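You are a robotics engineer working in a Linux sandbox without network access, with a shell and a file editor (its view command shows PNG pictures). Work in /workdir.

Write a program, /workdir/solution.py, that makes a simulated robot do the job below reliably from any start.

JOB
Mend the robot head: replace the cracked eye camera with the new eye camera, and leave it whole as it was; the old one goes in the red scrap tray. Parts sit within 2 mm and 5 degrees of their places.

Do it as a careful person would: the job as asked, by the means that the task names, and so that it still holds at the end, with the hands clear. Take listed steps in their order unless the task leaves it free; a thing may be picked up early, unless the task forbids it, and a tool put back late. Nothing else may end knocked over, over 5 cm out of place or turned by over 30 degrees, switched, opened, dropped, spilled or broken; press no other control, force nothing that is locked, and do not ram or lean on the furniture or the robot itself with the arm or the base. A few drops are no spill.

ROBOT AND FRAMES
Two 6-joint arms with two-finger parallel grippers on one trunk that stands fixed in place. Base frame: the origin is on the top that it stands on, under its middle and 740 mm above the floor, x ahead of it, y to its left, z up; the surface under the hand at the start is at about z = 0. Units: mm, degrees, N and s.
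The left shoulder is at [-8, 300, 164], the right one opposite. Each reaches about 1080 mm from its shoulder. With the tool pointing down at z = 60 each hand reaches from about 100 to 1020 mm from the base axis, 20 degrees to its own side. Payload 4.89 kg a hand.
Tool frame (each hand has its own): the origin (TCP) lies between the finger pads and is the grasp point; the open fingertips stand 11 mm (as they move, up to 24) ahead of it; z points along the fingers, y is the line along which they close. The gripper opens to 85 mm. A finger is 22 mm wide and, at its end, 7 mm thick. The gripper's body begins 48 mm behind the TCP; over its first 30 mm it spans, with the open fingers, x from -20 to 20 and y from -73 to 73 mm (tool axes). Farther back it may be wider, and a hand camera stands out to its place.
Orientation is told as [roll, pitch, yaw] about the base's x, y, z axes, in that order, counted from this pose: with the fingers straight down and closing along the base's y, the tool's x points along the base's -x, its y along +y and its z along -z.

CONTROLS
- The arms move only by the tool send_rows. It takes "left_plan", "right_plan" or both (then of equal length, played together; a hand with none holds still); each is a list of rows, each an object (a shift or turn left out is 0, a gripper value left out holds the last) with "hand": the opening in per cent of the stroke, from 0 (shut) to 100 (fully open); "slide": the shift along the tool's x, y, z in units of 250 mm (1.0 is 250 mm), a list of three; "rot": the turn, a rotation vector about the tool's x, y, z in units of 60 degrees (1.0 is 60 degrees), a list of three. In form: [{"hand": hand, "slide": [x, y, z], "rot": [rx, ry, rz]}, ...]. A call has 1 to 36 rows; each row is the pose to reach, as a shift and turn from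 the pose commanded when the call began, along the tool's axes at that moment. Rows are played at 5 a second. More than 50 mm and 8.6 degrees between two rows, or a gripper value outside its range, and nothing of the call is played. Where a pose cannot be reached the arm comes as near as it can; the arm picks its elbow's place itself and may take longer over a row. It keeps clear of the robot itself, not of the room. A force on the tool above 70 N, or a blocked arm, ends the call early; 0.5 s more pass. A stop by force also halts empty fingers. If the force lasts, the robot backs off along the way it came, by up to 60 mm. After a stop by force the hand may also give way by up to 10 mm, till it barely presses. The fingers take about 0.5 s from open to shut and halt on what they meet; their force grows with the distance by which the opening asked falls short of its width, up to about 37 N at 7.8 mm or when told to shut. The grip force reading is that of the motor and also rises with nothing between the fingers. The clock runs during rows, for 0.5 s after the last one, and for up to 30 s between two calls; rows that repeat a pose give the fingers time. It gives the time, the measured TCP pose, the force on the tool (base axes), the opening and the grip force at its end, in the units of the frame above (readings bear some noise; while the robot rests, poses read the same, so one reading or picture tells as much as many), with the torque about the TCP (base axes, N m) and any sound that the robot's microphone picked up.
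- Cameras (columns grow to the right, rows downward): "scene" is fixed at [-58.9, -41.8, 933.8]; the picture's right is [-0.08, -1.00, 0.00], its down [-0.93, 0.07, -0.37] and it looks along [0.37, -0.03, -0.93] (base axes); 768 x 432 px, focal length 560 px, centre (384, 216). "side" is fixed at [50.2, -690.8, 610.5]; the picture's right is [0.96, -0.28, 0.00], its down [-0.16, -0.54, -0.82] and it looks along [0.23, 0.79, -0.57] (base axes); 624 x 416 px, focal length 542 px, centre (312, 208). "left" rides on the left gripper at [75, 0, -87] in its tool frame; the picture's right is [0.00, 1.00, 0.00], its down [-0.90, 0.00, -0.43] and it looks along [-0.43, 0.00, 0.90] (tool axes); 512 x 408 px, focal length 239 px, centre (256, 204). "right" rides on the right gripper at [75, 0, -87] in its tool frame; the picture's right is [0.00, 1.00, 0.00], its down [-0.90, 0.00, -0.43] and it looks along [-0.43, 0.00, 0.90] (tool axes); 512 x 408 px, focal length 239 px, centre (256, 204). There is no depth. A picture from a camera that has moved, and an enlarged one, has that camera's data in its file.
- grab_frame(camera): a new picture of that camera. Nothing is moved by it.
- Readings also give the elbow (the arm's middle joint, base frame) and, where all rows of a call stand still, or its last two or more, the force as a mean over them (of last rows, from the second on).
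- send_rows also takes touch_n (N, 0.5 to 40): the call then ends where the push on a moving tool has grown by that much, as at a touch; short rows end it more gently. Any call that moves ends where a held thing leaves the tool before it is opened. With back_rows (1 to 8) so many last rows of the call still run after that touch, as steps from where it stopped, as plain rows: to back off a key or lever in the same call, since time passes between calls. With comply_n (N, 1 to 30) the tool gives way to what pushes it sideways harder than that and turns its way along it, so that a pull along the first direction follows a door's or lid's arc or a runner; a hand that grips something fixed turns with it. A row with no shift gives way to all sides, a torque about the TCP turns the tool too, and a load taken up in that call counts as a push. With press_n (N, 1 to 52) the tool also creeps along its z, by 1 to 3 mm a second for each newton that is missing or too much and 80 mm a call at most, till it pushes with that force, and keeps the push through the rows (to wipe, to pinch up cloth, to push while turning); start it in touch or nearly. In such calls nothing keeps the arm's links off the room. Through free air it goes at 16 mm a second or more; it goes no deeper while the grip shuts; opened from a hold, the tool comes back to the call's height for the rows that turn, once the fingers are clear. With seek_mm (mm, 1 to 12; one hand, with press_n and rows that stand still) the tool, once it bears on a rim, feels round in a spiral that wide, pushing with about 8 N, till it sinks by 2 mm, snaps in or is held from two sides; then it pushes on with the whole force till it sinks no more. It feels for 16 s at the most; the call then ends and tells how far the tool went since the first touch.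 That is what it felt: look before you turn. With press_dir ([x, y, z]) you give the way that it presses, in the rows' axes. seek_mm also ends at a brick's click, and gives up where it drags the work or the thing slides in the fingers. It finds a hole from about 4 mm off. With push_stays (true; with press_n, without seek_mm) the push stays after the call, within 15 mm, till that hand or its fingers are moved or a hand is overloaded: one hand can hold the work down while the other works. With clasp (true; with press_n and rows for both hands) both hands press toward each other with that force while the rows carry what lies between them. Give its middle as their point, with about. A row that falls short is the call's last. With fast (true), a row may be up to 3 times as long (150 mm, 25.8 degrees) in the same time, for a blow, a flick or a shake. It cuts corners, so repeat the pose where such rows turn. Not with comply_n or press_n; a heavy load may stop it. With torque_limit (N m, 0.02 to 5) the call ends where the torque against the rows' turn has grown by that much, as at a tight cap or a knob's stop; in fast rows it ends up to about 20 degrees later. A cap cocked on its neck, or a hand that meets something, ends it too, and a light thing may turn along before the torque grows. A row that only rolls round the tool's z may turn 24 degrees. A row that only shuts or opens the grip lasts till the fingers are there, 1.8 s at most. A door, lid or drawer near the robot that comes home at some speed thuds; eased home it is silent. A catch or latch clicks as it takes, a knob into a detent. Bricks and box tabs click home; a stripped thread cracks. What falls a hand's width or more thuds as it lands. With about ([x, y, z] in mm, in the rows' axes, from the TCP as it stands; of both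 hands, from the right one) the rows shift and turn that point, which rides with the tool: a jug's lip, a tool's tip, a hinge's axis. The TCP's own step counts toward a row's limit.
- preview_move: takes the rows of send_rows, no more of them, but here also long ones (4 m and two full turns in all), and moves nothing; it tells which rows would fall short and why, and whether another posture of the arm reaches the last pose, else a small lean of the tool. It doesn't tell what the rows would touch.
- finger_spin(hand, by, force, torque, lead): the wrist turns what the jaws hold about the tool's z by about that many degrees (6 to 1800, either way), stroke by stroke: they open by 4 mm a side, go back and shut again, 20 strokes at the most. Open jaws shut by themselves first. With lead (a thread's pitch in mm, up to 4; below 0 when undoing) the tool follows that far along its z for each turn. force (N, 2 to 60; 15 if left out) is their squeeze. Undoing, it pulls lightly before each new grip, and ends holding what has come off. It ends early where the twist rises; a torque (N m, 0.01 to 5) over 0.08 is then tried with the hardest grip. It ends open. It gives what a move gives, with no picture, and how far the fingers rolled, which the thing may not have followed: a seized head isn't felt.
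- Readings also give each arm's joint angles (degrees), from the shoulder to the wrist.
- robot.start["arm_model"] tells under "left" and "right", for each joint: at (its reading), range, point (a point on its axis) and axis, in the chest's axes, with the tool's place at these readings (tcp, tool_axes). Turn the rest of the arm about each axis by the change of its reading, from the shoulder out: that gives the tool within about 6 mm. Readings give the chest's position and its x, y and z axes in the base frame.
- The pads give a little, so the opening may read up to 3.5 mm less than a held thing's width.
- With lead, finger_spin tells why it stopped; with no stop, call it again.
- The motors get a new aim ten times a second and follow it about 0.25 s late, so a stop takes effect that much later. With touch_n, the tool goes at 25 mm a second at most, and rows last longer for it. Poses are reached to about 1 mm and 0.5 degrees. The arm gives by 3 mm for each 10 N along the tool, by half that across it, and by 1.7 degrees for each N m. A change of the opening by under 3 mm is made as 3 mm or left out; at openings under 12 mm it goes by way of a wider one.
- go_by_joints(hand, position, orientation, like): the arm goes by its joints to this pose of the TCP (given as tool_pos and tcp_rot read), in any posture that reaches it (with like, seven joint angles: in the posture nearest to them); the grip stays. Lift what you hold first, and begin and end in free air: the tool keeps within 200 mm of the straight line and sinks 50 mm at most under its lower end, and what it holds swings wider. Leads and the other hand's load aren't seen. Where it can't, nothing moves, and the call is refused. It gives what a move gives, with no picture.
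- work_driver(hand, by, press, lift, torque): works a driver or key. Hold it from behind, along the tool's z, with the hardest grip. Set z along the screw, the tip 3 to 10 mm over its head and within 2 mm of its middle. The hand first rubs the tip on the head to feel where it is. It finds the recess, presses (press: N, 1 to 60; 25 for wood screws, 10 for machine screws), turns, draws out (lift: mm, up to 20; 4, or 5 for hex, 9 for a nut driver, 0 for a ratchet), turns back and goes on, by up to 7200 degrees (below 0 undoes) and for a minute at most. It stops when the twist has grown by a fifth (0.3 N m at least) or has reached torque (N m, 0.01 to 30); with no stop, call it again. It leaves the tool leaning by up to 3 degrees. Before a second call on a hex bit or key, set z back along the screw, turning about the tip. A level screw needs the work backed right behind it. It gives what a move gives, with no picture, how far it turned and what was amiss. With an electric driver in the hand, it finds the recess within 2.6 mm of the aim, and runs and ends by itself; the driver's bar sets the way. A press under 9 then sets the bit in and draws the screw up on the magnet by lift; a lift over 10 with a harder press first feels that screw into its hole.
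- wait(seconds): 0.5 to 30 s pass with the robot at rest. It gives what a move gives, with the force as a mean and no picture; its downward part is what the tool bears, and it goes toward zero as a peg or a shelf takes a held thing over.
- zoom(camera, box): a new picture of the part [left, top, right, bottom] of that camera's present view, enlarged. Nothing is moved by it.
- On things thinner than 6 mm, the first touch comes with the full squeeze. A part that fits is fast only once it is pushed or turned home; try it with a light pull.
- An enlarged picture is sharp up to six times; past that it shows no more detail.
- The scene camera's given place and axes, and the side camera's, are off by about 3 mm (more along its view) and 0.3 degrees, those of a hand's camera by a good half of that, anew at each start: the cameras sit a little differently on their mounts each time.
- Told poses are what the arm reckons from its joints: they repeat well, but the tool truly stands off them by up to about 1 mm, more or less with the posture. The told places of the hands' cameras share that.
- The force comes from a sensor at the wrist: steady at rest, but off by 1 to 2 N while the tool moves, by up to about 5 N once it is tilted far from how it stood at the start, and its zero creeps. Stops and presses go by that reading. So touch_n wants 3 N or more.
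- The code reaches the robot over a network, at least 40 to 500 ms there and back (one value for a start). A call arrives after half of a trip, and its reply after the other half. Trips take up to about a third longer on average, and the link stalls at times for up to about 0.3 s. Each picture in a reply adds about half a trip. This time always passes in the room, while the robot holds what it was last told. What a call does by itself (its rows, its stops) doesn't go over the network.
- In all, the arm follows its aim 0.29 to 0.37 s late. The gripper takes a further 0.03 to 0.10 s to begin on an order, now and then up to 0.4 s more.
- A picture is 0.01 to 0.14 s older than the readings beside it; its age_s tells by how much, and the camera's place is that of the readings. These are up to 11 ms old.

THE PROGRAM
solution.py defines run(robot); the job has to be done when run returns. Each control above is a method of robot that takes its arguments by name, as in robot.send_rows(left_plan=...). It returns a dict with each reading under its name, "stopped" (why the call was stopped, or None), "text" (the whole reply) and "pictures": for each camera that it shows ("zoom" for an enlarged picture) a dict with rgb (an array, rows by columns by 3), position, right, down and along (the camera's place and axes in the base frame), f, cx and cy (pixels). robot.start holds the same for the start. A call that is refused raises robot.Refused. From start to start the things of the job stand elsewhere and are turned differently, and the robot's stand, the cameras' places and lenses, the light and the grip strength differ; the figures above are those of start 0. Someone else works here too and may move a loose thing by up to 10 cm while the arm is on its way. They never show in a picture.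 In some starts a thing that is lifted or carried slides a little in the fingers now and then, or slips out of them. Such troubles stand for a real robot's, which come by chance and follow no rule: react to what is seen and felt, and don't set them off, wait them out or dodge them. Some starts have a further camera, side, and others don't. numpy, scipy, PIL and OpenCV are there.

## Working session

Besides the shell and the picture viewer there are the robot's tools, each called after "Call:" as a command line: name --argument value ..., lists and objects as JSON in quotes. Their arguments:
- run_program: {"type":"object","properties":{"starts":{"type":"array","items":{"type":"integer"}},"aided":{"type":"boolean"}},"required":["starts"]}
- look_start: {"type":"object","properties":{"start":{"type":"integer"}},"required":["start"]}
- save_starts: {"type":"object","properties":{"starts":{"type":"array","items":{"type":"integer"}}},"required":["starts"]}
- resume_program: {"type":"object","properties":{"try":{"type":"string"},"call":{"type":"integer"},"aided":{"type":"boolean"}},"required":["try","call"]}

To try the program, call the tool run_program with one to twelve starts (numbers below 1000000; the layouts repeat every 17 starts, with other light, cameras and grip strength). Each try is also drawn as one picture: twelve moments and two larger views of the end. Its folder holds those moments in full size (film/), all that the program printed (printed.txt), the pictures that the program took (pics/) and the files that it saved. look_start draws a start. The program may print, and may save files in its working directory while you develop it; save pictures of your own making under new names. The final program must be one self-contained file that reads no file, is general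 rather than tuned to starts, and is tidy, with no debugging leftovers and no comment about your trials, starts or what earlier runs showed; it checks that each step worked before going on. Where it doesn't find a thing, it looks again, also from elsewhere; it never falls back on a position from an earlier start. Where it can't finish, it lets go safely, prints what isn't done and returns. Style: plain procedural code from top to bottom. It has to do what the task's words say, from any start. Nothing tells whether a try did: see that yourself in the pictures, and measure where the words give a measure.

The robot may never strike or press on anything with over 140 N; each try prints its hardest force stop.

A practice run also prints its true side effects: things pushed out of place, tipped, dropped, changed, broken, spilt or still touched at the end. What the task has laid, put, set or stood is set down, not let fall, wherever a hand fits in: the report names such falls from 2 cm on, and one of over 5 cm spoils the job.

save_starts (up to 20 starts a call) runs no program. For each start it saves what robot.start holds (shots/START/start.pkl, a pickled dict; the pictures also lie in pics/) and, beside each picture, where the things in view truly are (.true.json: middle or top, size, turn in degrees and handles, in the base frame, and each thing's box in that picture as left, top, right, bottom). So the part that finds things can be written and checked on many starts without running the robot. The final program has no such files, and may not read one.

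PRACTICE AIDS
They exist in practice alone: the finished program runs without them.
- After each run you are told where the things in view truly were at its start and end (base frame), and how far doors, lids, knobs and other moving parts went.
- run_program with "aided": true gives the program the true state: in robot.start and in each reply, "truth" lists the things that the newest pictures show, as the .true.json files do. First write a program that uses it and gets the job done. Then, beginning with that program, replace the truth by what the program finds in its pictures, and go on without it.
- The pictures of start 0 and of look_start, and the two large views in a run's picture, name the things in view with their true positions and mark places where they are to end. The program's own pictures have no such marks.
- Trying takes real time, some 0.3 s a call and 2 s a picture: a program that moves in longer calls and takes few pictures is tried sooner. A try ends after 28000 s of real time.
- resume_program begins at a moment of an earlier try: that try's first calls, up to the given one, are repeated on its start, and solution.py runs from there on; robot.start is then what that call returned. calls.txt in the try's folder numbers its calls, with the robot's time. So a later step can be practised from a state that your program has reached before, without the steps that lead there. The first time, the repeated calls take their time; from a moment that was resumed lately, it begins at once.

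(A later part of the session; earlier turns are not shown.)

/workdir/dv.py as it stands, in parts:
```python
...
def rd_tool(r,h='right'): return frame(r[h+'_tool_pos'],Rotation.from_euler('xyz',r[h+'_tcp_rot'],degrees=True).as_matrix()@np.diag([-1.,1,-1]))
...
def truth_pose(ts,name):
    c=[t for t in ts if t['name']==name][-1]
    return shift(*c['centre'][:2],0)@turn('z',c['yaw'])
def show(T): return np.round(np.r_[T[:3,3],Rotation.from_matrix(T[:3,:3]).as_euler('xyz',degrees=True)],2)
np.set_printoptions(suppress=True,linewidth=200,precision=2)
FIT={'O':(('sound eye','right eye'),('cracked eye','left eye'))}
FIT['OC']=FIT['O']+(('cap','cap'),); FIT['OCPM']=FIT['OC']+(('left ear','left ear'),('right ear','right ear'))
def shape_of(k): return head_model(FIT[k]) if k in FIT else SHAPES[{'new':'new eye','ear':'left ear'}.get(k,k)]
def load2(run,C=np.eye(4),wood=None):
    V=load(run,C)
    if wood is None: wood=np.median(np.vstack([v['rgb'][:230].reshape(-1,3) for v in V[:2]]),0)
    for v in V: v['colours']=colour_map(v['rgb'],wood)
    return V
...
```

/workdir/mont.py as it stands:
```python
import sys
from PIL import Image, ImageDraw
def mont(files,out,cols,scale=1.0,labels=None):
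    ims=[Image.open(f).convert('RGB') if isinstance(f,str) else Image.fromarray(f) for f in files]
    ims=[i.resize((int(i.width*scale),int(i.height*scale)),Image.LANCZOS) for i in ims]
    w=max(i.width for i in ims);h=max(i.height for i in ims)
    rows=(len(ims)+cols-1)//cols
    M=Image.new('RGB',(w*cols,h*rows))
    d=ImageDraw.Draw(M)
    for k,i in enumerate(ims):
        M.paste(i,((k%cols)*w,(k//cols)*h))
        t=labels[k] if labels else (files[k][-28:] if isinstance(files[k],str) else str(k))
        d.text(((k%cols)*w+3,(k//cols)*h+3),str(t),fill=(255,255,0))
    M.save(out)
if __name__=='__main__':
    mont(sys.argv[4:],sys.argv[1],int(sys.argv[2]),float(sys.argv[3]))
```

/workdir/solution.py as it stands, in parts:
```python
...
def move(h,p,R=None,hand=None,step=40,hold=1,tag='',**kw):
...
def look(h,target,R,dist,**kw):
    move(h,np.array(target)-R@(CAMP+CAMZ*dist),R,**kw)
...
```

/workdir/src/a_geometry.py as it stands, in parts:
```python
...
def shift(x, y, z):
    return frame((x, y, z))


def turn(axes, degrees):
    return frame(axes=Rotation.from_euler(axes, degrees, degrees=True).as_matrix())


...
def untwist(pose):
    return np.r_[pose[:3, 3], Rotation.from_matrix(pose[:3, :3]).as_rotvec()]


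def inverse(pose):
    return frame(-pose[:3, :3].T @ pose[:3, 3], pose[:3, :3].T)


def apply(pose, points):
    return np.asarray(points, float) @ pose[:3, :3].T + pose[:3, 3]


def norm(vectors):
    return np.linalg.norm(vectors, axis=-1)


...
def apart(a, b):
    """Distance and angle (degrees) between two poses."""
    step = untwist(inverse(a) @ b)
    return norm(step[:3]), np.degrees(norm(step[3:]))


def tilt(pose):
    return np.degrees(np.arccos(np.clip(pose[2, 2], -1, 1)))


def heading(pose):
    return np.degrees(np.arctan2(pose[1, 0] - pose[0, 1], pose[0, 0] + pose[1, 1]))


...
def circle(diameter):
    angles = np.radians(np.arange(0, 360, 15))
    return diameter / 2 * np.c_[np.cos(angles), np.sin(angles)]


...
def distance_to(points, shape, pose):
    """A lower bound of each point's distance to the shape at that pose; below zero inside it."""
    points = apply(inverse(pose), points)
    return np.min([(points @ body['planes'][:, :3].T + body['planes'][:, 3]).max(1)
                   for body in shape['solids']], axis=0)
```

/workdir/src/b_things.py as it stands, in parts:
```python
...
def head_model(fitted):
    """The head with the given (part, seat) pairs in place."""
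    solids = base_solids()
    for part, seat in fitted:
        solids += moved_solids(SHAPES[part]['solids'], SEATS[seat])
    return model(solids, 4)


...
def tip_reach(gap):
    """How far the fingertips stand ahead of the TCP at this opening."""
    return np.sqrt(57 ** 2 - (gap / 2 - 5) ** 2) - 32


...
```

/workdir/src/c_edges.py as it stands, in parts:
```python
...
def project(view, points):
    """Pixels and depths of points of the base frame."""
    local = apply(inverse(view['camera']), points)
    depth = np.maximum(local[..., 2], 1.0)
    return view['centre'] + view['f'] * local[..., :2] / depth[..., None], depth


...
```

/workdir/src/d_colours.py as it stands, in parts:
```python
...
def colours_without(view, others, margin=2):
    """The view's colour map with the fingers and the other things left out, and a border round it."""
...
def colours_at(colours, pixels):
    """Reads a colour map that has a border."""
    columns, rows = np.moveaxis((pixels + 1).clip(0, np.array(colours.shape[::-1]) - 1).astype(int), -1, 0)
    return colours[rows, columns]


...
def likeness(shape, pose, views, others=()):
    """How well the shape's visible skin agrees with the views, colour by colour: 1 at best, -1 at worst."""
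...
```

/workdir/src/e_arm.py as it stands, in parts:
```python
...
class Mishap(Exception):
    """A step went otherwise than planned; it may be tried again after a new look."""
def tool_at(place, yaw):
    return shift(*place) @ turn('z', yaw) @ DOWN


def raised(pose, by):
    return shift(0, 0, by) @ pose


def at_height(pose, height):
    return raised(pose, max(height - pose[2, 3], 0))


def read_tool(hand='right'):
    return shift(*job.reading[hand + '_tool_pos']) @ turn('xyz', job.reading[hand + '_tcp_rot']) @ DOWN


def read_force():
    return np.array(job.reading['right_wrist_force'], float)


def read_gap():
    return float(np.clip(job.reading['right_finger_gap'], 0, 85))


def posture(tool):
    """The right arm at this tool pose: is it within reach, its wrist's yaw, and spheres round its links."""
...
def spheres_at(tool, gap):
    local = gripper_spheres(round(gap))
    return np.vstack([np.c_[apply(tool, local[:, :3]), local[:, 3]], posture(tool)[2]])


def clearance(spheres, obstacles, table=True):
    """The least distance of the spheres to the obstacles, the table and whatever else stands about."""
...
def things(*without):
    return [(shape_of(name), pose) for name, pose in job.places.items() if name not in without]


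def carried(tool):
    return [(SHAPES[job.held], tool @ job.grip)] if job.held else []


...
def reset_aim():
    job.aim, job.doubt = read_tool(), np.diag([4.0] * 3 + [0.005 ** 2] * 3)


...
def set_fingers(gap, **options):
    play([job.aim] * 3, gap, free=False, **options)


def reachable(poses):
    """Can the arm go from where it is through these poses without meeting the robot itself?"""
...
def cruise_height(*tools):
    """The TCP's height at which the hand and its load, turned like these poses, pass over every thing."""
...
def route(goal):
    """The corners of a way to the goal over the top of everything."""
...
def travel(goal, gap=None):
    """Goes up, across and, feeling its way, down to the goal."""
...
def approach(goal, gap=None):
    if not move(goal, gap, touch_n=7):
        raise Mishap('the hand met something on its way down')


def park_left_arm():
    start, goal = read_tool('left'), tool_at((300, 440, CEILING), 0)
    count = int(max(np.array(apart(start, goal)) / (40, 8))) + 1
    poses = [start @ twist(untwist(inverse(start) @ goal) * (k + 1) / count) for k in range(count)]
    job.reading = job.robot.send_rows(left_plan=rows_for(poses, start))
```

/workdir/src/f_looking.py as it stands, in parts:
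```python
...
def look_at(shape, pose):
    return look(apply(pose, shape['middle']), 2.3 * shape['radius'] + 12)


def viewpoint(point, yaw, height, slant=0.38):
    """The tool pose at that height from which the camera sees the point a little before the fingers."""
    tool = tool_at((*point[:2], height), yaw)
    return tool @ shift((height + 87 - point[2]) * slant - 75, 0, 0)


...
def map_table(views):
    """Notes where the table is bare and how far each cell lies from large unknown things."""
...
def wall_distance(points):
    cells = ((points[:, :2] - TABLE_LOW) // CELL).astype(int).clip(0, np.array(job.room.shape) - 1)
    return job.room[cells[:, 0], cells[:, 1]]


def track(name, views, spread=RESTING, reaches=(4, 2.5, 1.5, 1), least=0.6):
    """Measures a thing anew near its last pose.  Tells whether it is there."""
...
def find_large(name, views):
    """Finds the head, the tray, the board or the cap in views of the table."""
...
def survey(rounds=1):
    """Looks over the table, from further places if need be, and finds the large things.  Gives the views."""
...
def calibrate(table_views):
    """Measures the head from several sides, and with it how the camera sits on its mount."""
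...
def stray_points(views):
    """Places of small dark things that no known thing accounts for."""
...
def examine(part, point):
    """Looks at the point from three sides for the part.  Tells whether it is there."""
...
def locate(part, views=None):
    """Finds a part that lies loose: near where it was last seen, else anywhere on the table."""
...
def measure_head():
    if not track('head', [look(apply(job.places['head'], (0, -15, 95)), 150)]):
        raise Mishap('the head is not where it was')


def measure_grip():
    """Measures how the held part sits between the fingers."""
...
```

```bash
cd /workdir && cat > src/g_planning.py <<'E'
# ---------------------------------------------------------------- choosing grasps and resting places

FROM_ABOVE = turn('z', 90) @ DOWN
READY, STANDABLE, MOVABLE = range(3)
BACK_OFF = 48


def grasps_round(pinch, width, face, for_seat):
    """Tool poses in a part's frame that close along the y axis of pinch on faces of that size, width apart.

    Each row holds the pose, the width, the share of the face that the pads cover, their sideways offset
    and whether the part can be put into its seat with this grasp.
    """
    spots = np.array([(x, 0, z) for x in np.linspace(-0.45, 0.45, 9) * face[0] for z in np.linspace(-0.45, 0.45, 9) * face[1]])
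    rows = []
    for angle, flip, aside, depth in itertools.product(range(0, 360, 5), (0, 180), (0, -4, 4, -8, 8), (9.5, 7, 5, 3, 1, -1.5, -4)):
        tip = turn('y', angle) @ turn('z', flip) @ shift(aside, 0, depth)
        local = apply(inverse(tip), spots)
        cover = np.mean((np.abs(local[:, 0]) < 11) & (local[:, 2] < 0))
        if cover > 0.25:
            seats = for_seat and flip == 0 and min(angle, 360 - angle) <= 25 and abs(aside) <= 4 and cover > 0.6
            rows.append((pinch @ tip @ shift(0, 0, -tip_reach(width)), width, cover, abs(aside), seats))
    return rows


@functools.cache
def grasp_table(kind):
    if kind == 'eye':
        rows = (grasps_round(FROM_ABOVE, 24, (18, 23), True)
                + grasps_round(shift(0, -6, 0) @ DOWN, 30, (15, 15), False)
                + grasps_round(shift(0, 0, -4) @ turn('x', 90) @ DOWN, 31, (13, 9), False))
    elif kind == 'ear':
        rows = (grasps_round(shift(0, 0, 6) @ FROM_ABOVE, 30, (13, 12), True)
                + grasps_round(shift(0, 0, 14) @ DOWN, 13, (20, 22), False))
    else:
        rows = [row for yaw in (0, -30, 30, -60, 60)
                for row in grasps_round(KNOB @ shift(0, 0, 10) @ turn('z', yaw) @ FROM_ABOVE, 40, (10, 19), True)]
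    return [np.array(column) for column in zip(*rows)]


def kind_of(part):
    return part.split()[-1]


def lean_of(tools):
    return np.degrees(np.arccos(np.clip(-tools[..., 2, 2], -1, 1)))


def backed(tool, by=BACK_OFF):
    return tool @ shift(0, 0, -by)


def opening_at(tool, width, obstacles, held):
    """An opening with which the fingers get to the tool pose and away again, or None."""
    obstacles = obstacles + [(ROBOT, np.eye(4))]
    if not (posture(tool)[0] and posture(backed(tool))[0]) or clearance(spheres_at(tool, width), obstacles) < 1.4:
        return None
    for gap in (width + 11, width + 5.5):
        sweep = np.vstack([spheres_at(backed(tool, by), gap) for by in (0, 12, 28, BACK_OFF)])
        if clearance(sweep, obstacles + [held]) > 1.4:
            return gap
    return None


def suits_seat(part, grasp, width):
    """Is there room for the fingers when the part is put into its seat with this grasp?"""
    head = job.places['head']
    seat = head @ SEATS[job.seat_of[part]]
    rest = head_model(tuple(sorted(pair for pair in job.fitted.items() if pair[0] != part and comes_before(pair[0], part))))
    return opening_at(seat @ grasp, width, [(rest, head)], (SHAPES[part], seat)) is not None


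def comes_before(first, second):
    """May the first part be in the head while the second is put in?"""
    order = ('eye', 'cap', 'ear')
    return order.index(kind_of(first)) <= order.index(kind_of(second)) and first != 'cracked eye'


def grasp_choices(part, pose, obstacles):
    """Yields (pose, grasp, width, opening, use) for the ways to take the part, the most useful first."""
    grasps, widths, cover, aside, for_seat = grasp_table(kind_of(part))
    off = lean_of(grasps)
    upright = raised(grasps, -SHAPES[part]['corners'][:, 2].min())
    camera_low = (upright @ (81, 0, -100, 1))[:, 2] < 34
    use = np.where(for_seat, READY, np.where((off < 63) & ~camera_low, STANDABLE, MOVABLE))
    poses = [pose, pose @ turn('z', 180)] if kind_of(part) == 'ear' else [pose]
    choices = []
    for number, pose in enumerate(poses):
        tools = pose @ grasps
        lean = lean_of(tools)
        lowest = (tools[:, 2, 3] + tools[:, 2, 2] * tip_reach(widths) - 11 * np.abs(tools[:, 2, 0])
                  - (widths / 2 + 7) * np.abs(tools[:, 2, 1]))
        cost = np.choose(use, [off + 0.3 * lean, 300 + np.maximum(off, lean) + 0.2 * lean, 600 + 0.3 * off + 0.7 * lean])
        cost += 50 * (1 - cover) + aside + 25 * number + 20 * np.abs(grasps[:, 2, 1]) + 10 * np.abs(grasps[:, 1, 1])
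        choices += [(cost[k], k, pose) for k in np.flatnonzero((lean < 56) & (lowest > 1.4))]
    for _, k, pose in sorted(choices, key=lambda choice: choice[0]):
        gap = opening_at(pose @ grasps[k], widths[k], obstacles, (SHAPES[part], pose))
        if gap and (use[k] != READY or part == 'cracked eye' or suits_seat(part, grasps[k], widths[k])):
            yield pose, grasps[k], widths[k], gap, use[k]


def first_reachable(choices, tool_of):
    """The first of the choices whose tool pose the arm can get to."""
    refused = []
    for choice in choices:
        tool = tool_of(choice)
        if any(np.all(np.array(apart(tool, other)) < (25, 8)) for other in refused):
            continue
        if reachable(route(backed(tool)) + [tool]):
            return choice
        refused.append(tool)
        if len(refused) > 30:
            break
    return None


def plan_grasp(part, pose, obstacles):
    choice = first_reachable(grasp_choices(part, pose, obstacles), lambda choice: choice[0] @ choice[1])
    if choice is None:
        raise Mishap(f'the fingers cannot get at the {part}')
    return choice


def free_spots(radius):
    """Bare places on the table with that much room round them, the handiest first."""
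    cells = CELLS[job.bare]
    reach = norm(cells[:, :2] - SHOULDER[:2])
    cells = cells[(reach > 270) & (reach < 740) & (cells[:, 0] > 140) & (cells[:, 0] < 440) & (cells[:, 1] < 300)]
    room = np.min([distance_to(cells + height * UP, shape, pose) for height in (3, 20, 60)
                   for shape, pose in things() + [(ROBOT, np.eye(4))]] + [wall_distance(cells) - 25], axis=0)
    cost = norm(cells - job.places['head'][:3, 3]) + 4 * (radius + 45 - room).clip(0)
    spots = []
    for cell in cells[np.argsort(cost)][room[np.argsort(cost)] > radius]:
        if all(norm(cell - other) > 45 for other in spots):
            spots.append(cell)
    return spots[:12]


def rest_choices(spots, again):
    """Yields (pose, opening) for the ways to set the held part down, upright if it can be done.

    With again, it has to be handy to take up once more.
    """
    part, shape = job.held, SHAPES[job.held]
    attitudes = {'eye': [turn('x', -90), turn('y', 90), turn('y', -90), turn('x', 180)],
                 'ear': [turn('x', -90), turn('x', 90)], 'cap': []}[kind_of(part)]
    attitudes.sort(key=lambda attitude: lean_of(attitude @ inverse(job.grip)))
    for attitude, spot in itertools.product([np.eye(4)] + attitudes, spots):
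        if lean_of(attitude @ inverse(job.grip)) > 67:
            continue
        poses = []
        for yaw in range(0, 360, 20):
            pose = turn('z', yaw) @ attitude
            low = apply(pose, shape['corners'])[:, 2].min()
            poses.append(shift(*(spot - apply(pose, shape['middle']) * (1, 1, 0) - low * UP)) @ pose)
        now = posture(job.aim)[1]
        for pose in sorted(poses, key=lambda pose: abs(posture(pose @ inverse(job.grip))[1] - now)):
            gap = opening_at(pose @ inverse(job.grip), job.width, things(), (shape, pose))
            if gap and (not again or handy(part, pose)):
                yield pose, gap


def handy(part, pose):
    """Could the part be taken from this pose by a grasp that gets the job on?"""
    if tilt(pose) < 5:
        tool = pose @ shift(0, 0, 30) @ FROM_ABOVE
        return (all(posture(tool @ turn('z', spare))[0] for spare in (-25, 25))
                and clearance(spheres_at(tool, 45), things() + [(ROBOT, np.eye(4))]) > 4)
    choice = next(grasp_choices(part, pose, things()), None)
    return choice is not None and (choice[4] < MOVABLE or tilt(pose) > 120)


E
cat > src/h_handling.py <<'E'
# ---------------------------------------------------------------- handling parts

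ENTRY = {'eye': 8.3, 'ear': 12.0, 'cap': 40.0}


def close_on(part, grasp, width):
    """Shuts the fingers on the part and checks that they hold it."""
    job.force_zero = read_force()
    set_fingers(0)
    if abs(read_gap() - width) > 3.5:
        set_fingers(width + 8)
        raise Mishap(f'the fingers did not close on the {part} as they should')
    job.held, job.width, job.grip = part, read_gap(), inverse(grasp)


def let_go(gap):
    """Opens the fingers and draws them back.  Gives the pose in which the part was left."""
    pose, job.held = read_tool() @ job.grip, None
    set_fingers(gap)
    move(backed(job.aim), step=8)
    return pose


def load():
    return read_force() - job.force_zero


def nudge(rise):
    """A small step up or down in which the hand also yields to what pushes it sideways."""
    side = load()[:2]
    side = 0.13 * side * (norm(side) > 1.2)
    if not play([shift(*side, rise) @ job.aim], free=False):
        raise Mishap('the arm was stopped')


def pick_up(part):
    """Takes a loose part and lifts it.  Tells how useful the grasp is."""
    if part not in job.places:
        locate(part)
    job.places[part], grasp, width, gap, use = plan_grasp(part, job.places[part], things(part))
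    travel(backed(job.places[part] @ grasp), gap)
    if not track(part, [look_at(SHAPES[part], job.places[part])], NEAR_VERTICAL, (3, 2, 1.3, 1), 0.68):
        job.last_seen[part] = job.places.pop(part)[:3, 3]
        raise Mishap(f'the {part} is not where it was')
    tool = job.places[part] @ grasp
    move(backed(tool))
    approach(tool)
    close_on(part, grasp, width)
    del job.places[part]
    move(raised(job.aim, 25), step=8)
    measure_grip()
    return use


def set_down(spots, again=True):
    """Sets the held part down gently on one of the spots."""
    part = job.held
    choice = first_reachable(rest_choices(spots, again), lambda choice: choice[0] @ inverse(job.grip))
    if choice is None:
        raise Mishap(f'there is no place to set the {part} down')
    pose, gap = choice
    tool = pose @ inverse(job.grip)
    travel(at_height(tool, cruise_height(tool)))
    check_place(apply(pose, SHAPES[part]['middle']), SHAPES[part]['radius'], RED if not again else WOOD)
    approach(raised(tool, 25))
    measure_grip()
    tool = pose @ inverse(job.grip)
    approach(raised(tool, 5))
    job.force_zero = read_force()
    if move(raised(tool, -7), step=1, free=False, touch_n=3):
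        raise Mishap(f'the {part} met no support')
    if load()[2] > 3:
        nudge(0.25 * (load()[2] - 1))
    job.places[part] = let_go(gap)


def check_place(point, radius, colour):
    """Makes sure that the place under the hand still shows nothing but that colour."""
    view = look()
    ring = np.vstack([circle(2 * radius * share) for share in (0.4, 0.8, 1.2)])
    pixels, _ = project(view, np.c_[ring + point[:2], np.zeros(len(ring))])
    seen = colours_at(colours_without(view, carried(view['tool']), 4), pixels)
    if np.sum((seen != colour) & (seen != UNSEEN)) > 6 + 0.15 * np.sum(seen == colour):
        raise Mishap('the place is not as it was')


def park():
    set_down(free_spots(SHAPES[job.held]['radius'] + 12))


def pull_out(part):
    """Takes a part out of the head, straight up and without lifting the head."""
    seat = SEATS[job.fitted[part]]
    rest = [(head_model(tuple(sorted(pair for pair in job.fitted.items() if pair[0] != part))), job.places['head'])]
    pose, grasp, width, gap, _ = plan_grasp(part, job.places['head'] @ seat, things('head') + rest)
    seat = inverse(job.places['head']) @ pose
    tool = pose @ grasp
    travel(at_height(tool, cruise_height(tool)), gap)
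    measure_head()
    approach(raised(job.places['head'] @ seat @ grasp, 22))
    measure_head()
    approach(job.places['head'] @ seat @ grasp)
    close_on(part, grasp, width)
    start = read_tool()[2, 3]
    nudge(0)
    while kind_of(part) != 'cap' and read_tool()[2, 3] - start < ENTRY[kind_of(part)]:
        if load()[2] < -12:
            while load()[2] < -2:
                nudge(-1.5)
            let_go(gap)
            raise Mishap(f'the {part} sticks')
        nudge(1.2 if load()[2] < -1.5 or read_tool()[2, 3] - start < 3 else 2.5)
    job.seat_of[part] = job.fitted.pop(part)
    if not move(raised(job.aim, 46 if part == 'cap' else 22), step=5, touch_n=10):
        raise Mishap(f'the {part} catches on the head')


def push_home(height, entry):
    """Pushes the held part down until it snaps in.  Tells whether it did."""
    for _ in range(20):
        left = read_tool()[2, 3] - height
        if 'snap' in job.sounds:
            return True
        if load()[2] > (13 if left > entry - 1.5 else 32) or left < -4:
            return False
        nudge(-1.3)
    return False


def put_in(part):
    """Puts the held part into its seat and lets go of it."""
    seat, entry = SEATS[job.seat_of[part]], ENTRY[kind_of(part)]

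    def seated():
        return job.places['head'] @ seat @ inverse(job.grip)

    behind = job.places['head'][:3, 1] * (35 if part == 'cap' else 10)
    travel(shift(*behind) @ at_height(seated(), cruise_height(seated())))
    measure_head()
    measure_grip()
    if part != 'cap':
        approach(raised(seated(), entry + 22))
        measure_head()
        measure_grip()
    move(at_height(seated(), job.aim[2, 3]))
    gap = opening_at(seated(), job.width, things(), (SHAPES[part], seated() @ job.grip)) or job.width + 5.5
    approach(raised(seated(), entry + 4))
    job.force_zero, job.sounds = read_force(), ''
    move(raised(seated(), -3), step=2 if part == 'cap' else 1.2, free=False, touch_n=5)
    height = seated()[2, 3]
    home = read_tool()[2, 3] - height < 1.3 if part == 'cap' else push_home(height, entry)
    if not home:
        move(at_height(job.aim, height + entry + 15), step=4, free=False)
        raise Mishap(f'the {part} did not go home')
    if load()[2] > 3:
        nudge(0.28 * (load()[2] - 2))
    let_go(gap)
    job.fitted[part] = job.seat_of[part]


E
cat > src/i_job.py <<'E'
# ---------------------------------------------------------------- the job


def begin(robot):
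    job.robot, job.reading, job.sounds = robot, robot.start, ''
    job.camera_offset, job.wood, job.force_zero = np.eye(4), None, np.zeros(3)
    job.places, job.last_seen, job.held = {}, {}, None
    job.fitted = {'left ear': 'left ear', 'right ear': 'right ear', 'cap': 'cap',
                  'cracked eye': 'left eye', 'sound eye': 'right eye'}
    job.seat_of = {**job.fitted, 'new eye': 'left eye'}
    job.bare, job.wall = np.zeros((2, *CELLS.shape[:2]), bool)
    job.room = np.full(job.bare.shape, 1000.0)
    reset_aim()
    park_left_arm()
    move(tool_at((SURVEYS[0][0][0], job.aim[1, 3], CEILING), 0), 85)


def take_stock():
    views = survey()
    calibrate(views)
    survey_again = [find_large(name, views) for name in ('tray', 'board')]
    locate('new eye', views)


def make_handy(part):
    """Turns a loose part, setting it down in between, until it can be taken the way it goes into its seat."""
    for _ in range(5):
        if job.held is None:
            if part not in job.places:
                locate(part)
            if plan_grasp(part, job.places[part], things(part))[4] == READY:
                return
            pick_up(part)
        park()
        if not examine(part, apply(job.places.pop(part), SHAPES[part]['middle'])):
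            locate(part)
    raise Mishap(f'the {part} could not be stood up')


def take_off(part):
    if part in job.fitted:
        pull_out(part)
    if job.held == part:
        park()


def tell_eyes_apart():
    """Sees which of the two eyes in the open head is the cracked one."""
    head = job.places['head']
    travel(viewpoint(apply(head, (0, -35, 95)), heading(head) + 90, 175, 0.42))
    measure_head()
    view = look(apply(job.places['head'], (0, -35, 95)), 75)
    scores = {seat: likeness(CRACKED_EYE, job.places['head'] @ SEATS[seat], [view])
              - likeness(GOOD_EYE, job.places['head'] @ SEATS[seat], [view]) for seat in ('left eye', 'right eye')}
    sound, cracked = sorted(scores, key=scores.get)
    if scores[cracked] - scores[sound] < 0.2:
        raise Mishap('the two eyes look alike')
    job.fitted.update({'cracked eye': cracked, 'sound eye': sound})
    job.seat_of.update({'cracked eye': cracked, 'new eye': cracked})


def scrap_cracked_eye():
    if 'cracked eye' in job.fitted:
        pull_out('cracked eye')
    elif job.held is None:
        pick_up('cracked eye')
    set_down([apply(job.places['tray'], (x, y, 4)) for x, y in ((0, 0), (20, 0), (-20, 0), (0, 15), (0, -15))], False)


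def install(part):
    if job.held is None:
        make_handy(part)
        pick_up(part)
    put_in(part)


def recover():
    """Gets the hand up and clear after a mishap, and looks at everything anew."""
    if job.held is None and read_gap() < 5:
        set_fingers(20)
    move(at_height(job.aim, cruise_height(job.aim)), step=10, free=False, touch_n=15)
    survey()


def keep_trying(step, *parts, tries=6):
    for attempt in range(tries):
        try:
            if attempt:
                recover()
            return step(*parts)
        except Mishap as mishap:
            print(f'Trouble: {mishap}.')
            if attempt == tries - 1:
                raise


def run(robot):
    begin(robot)
    keep_trying(take_stock)
    keep_trying(make_handy, 'new eye')
    for part in ('left ear', 'right ear', 'cap'):
        keep_trying(take_off, part)
    keep_trying(tell_eyes_apart)
    keep_trying(scrap_cracked_eye)
    for part in ('new eye', 'cap', 'right ear', 'left ear'):
        keep_trying(install, part)
    travel(tool_at((280, -250, CEILING), 0), 85)
    print('The head is mended.')
E
cat > hook.py <<'E'


# ======== development hook (not part of the final program)
import pickle as _pk, time as _tm, traceback as _tb
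_LOG = open('log.txt', 'w'); _VIEWS = []; _T0 = _tm.time(); _print = print
def _s(T): return ' '.join(f'{x:.1f}' for x in np.r_[T[:3, 3], Rotation.from_matrix(T[:3, :3]).as_euler('xyz', degrees=True)])
def _v(x): return ' '.join(f'{a:.1f}' for a in x)
def _l(*a):
    _LOG.write(f"[{getattr(job, 'reading', {}).get('t', 0):.0f} c{_N[0]}] " + ' '.join(str(x) for x in a) + '\n'); _LOG.flush()
def print(*a): _l('PRINT', *a); _print(f"t{job.reading['t']:.0f} c{_N[0]}", *a)
_N = [0]
class _Robot:
    def __init__(s, r): s.r = r; s.start = r.start; s.Refused = r.Refused
    def __getattr__(s, k):
        def f(**kw):
            _N[0] += 1; out = getattr(s.r, k)(**kw)
            if 'truth' in out: job.truth = out['truth']
            if k == 'preview_move' and any('fall short' in q for q in out): _l('   preview:', out['text'][:200].replace('\n', ' | '))
            return out
        return f
def _wrap(name, after=None, before=False):
    f = globals()[name]
    def g(*a, **k):
        if before: _l('>', name, *[x for x in a if isinstance(x, str)])
        r = f(*a, **k)
        if after: after(r, *a, **k)
        return r
    globals()[name] = g
def _play(poses, gap=None, free=True, _f=play, **o):
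    try: return _f(poses, gap, free, **o)
    finally:
        r = job.reading; extra = [x for x in r['text'].splitlines() if not x.startswith(('left_', 'right_', 't:', 'chest'))]
        _l(f"   play n{len(poses)} {'' if free else 'C'} {o or ''} to {_s(poses[-1] @ DOWN)} err {_v(read_tool()[:3, 3] - poses[-1][:3, 3])} {apart(read_tool(), poses[-1])[1]:.1f}d F {_v(read_force())} T {' '.join(f'{x:.2f}' for x in r['right_torque'])} gap {r['right_finger_gap']}/{gap} {r['right_grip_force']}N", *extra)
play = _play
def _look(v, *a):
    _VIEWS.append(dict({k: x for k, x in v.items() if k not in ('fingers', 'colours', 'rgb')}, jpg=cv2.imencode('.png', v['rgb'])[1], gap=read_gap(), truth=getattr(job, 'truth', None), call=_N[0], wood=job.wood,
                       state=_pk.dumps({k: x for k, x in vars(job).items() if k not in ('robot', 'reading', 'truth')})))
    v['n'] = len(_VIEWS) - 1
_wrap('look', _look)
def _name(shape): return next((n for n, s in SHAPES.items() if s is shape), 'head')
def _bf(r, shape, poses, views, *a, **k):
    _l(f"  fit {_name(shape)} views {[v['n'] for v in views]} q {r[1]:.2f} -> {_s(r[0])} moved {_v(apart(r[0], poses[0]))}")
    for v in views: _VIEWS[v['n']].setdefault('fits', []).append((_name(shape), dict(job.fitted), r[0], r[1]))
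_wrap('best_fit', _bf)
_wrap('fit_with_mount', lambda r, *a: _l('  calib', _s(r[0]), 'offset', _v(untwist(r[1]) * [1, 1, 1, 57, 57, 57]), round(r[2], 2)))
_wrap('plan_grasp', lambda r, p, *a: _l('  grasp', p, 'use', r[4], 'width', r[2], 'gap', r[3], 'in part', _s(r[1] @ DOWN), 'lean', round(float(lean_of(r[0] @ r[1])))))
_wrap('measure_grip', lambda r: _l('  grip', _s(inverse(job.grip) @ DOWN)))
_wrap('stray_points', lambda r, *a: _l('  stray', [_v(p) for p in r]))
for _n in ('survey', 'locate', 'examine', 'pick_up', 'set_down', 'pull_out', 'put_in', 'make_handy', 'recover', 'tell_eyes_apart'): _wrap(_n, before=True)
_run = run
def run(robot):
    try: _run(_Robot(robot))
    except Exception: _l(_tb.format_exc()); _print(_tb.format_exc()[-700:])
    finally: _pk.dump(_VIEWS, open('views.pkl', 'wb')); _print(f'calls {_N[0]} views {len(_VIEWS)} real {_tm.time() - _T0:.0f}s')
E
cat > build.py <<'E'
import glob,sys
s=''.join(open(f).read() for f in sorted(glob.glob('/workdir/src/*.py')))
if 'final' not in sys.argv: s+=open('/workdir/hook.py').read()
for f in sys.argv[1:]:
    if f.endswith('.py'): s+=open(f).read()
open('/workdir/solution.py','w').write(s); compile(s,'solution.py','exec'); print(len(s.splitlines()),'lines')
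E
python3 build.py && cat > t5.py <<'E'
from dv import *
for _f in sorted(glob.glob('/workdir/src/[e-i]_*.py')): exec(compile(open(_f).read(),_f,'exec'))
G,C=pickle.load(open('ba2.pkl','rb'))
class Fake:
    def preview_move(s,**k): return {}
t=time.time(); [grasp_table(k) for k in('eye','ear','cap')]; print(time.time()-t)
# check the kinematics against readings
V=load('003_start8')
for v in V[::4]:
    q=v['read']['right_joint angles']; ok,yaw,sp=posture(rd_tool(v['read'])); print(ok,round(yaw,1),round(q[0]-q[6],1))
ims=[]
for st in (0,1,3,5,7,9,12,13,14,16):
    V=load2(f'011_start{st}',C[st]); ref=lambda k:[g for g in G if g[0]==st and g[1]==k][0][2]
    job.robot=Fake(); job.held=None; job.last_seen={}
    job.fitted = {'left ear': 'left ear', 'right ear': 'right ear', 'cap': 'cap','cracked eye': 'left eye', 'sound eye': 'right eye'}
    job.seat_of = {**job.fitted, 'new eye': 'left eye'}
    job.bare, job.wall = np.zeros((2, *CELLS.shape[:2]), bool); job.aim=tool_at((250,-200,200),0)
    job.places={'head':ref('OCPM'),'board':ref('board'),'tray':truth_pose(V[1]['truth'],'red scrap tray')}
    map_table(V[:2]); pts=stray_points(V[:2])
    P=ref('new') if st!=7 else shift(134.35,-263.93,18.78)@turn('xyz',[38.02,-28.66,-160.75])
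    job.places['new eye']=P
    t=time.time(); pose,g,w,gap,use=plan_grasp('new eye',P,things('new eye'))
    print(st,'stray',[np.round(p[:2]-P[:2,3]) for p in pts],'use',use,w,gap,'lean',lean_of(pose@g).round(),'off',lean_of(g).round(),show(g@DOWN),round(time.time()-t,1))
    del job.places['new eye']; job.held='new eye'; job.grip=inverse(g); job.width=w; job.aim=raised(pose@g,25)
    t=time.time(); sp=free_spots(40); c=next(rest_choices(sp,True)); print('   rest',show(c[0]),c[1],round(time.time()-t,1),'cap spot',free_spots(85)[0])
    job.held=None
    for part in('left ear','right ear','cap','cracked eye'):
        rest=[(head_model(tuple(sorted(p for p in job.fitted.items() if p[0]!=part))),job.places['head'])]
        t=time.time(); pose,g,w,gap,use=plan_grasp(part,job.places['head']@SEATS[job.fitted.pop(part)],things('head')+rest)
        if st in(0,16): print('   ',part,use,w,gap,show(g@DOWN),round(time.time()-t,1))
    im=np.zeros((*job.bare.shape,3),np.uint8); im[job.bare]=(200,160,110); im[job.wall]=(255,0,0)
    for s in sp: im[tuple(((s[:2]-TABLE_LOW)//CELL).astype(int))]=(0,0,255)
    ims.append(cv2.resize(im[::-1,::-1],None,fx=4,fy=4,interpolation=0))
mont(ims,'m1.png',4)
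E
python3 t5.py
```

```text
1466 linesTraceback (most recent call last):
  File "/workdir/t5.py", line 6, in <module>
    t=time.time(); [grasp_table(k) for k in('eye','ear','cap')]; print(time.time()-t)
                    ~~~~~~~~~~~^^^
  File "/workdir/src/g_planning.py", line 29, in grasp_table
    rows = (grasps_round(FROM_ABOVE, 24, (18, 23), True)
            ~~~~~~~~~~~~^^^^^^^^^^^^^^^^^^^^^^^^^^^^^^^^
  File "/workdir/src/g_planning.py", line 16, in grasps_round
    for angle, flip, aside, depth in itertools.product(range(0, 360, 5), (0, 180), (0, -4, 4, -8, 8), (9.5, 7, 5, 3, 1, -1.5, -4)):
                                     ^^^^^^^^^
NameError: name 'itertools' is not defined. Did you forget to import 'itertools'?
```

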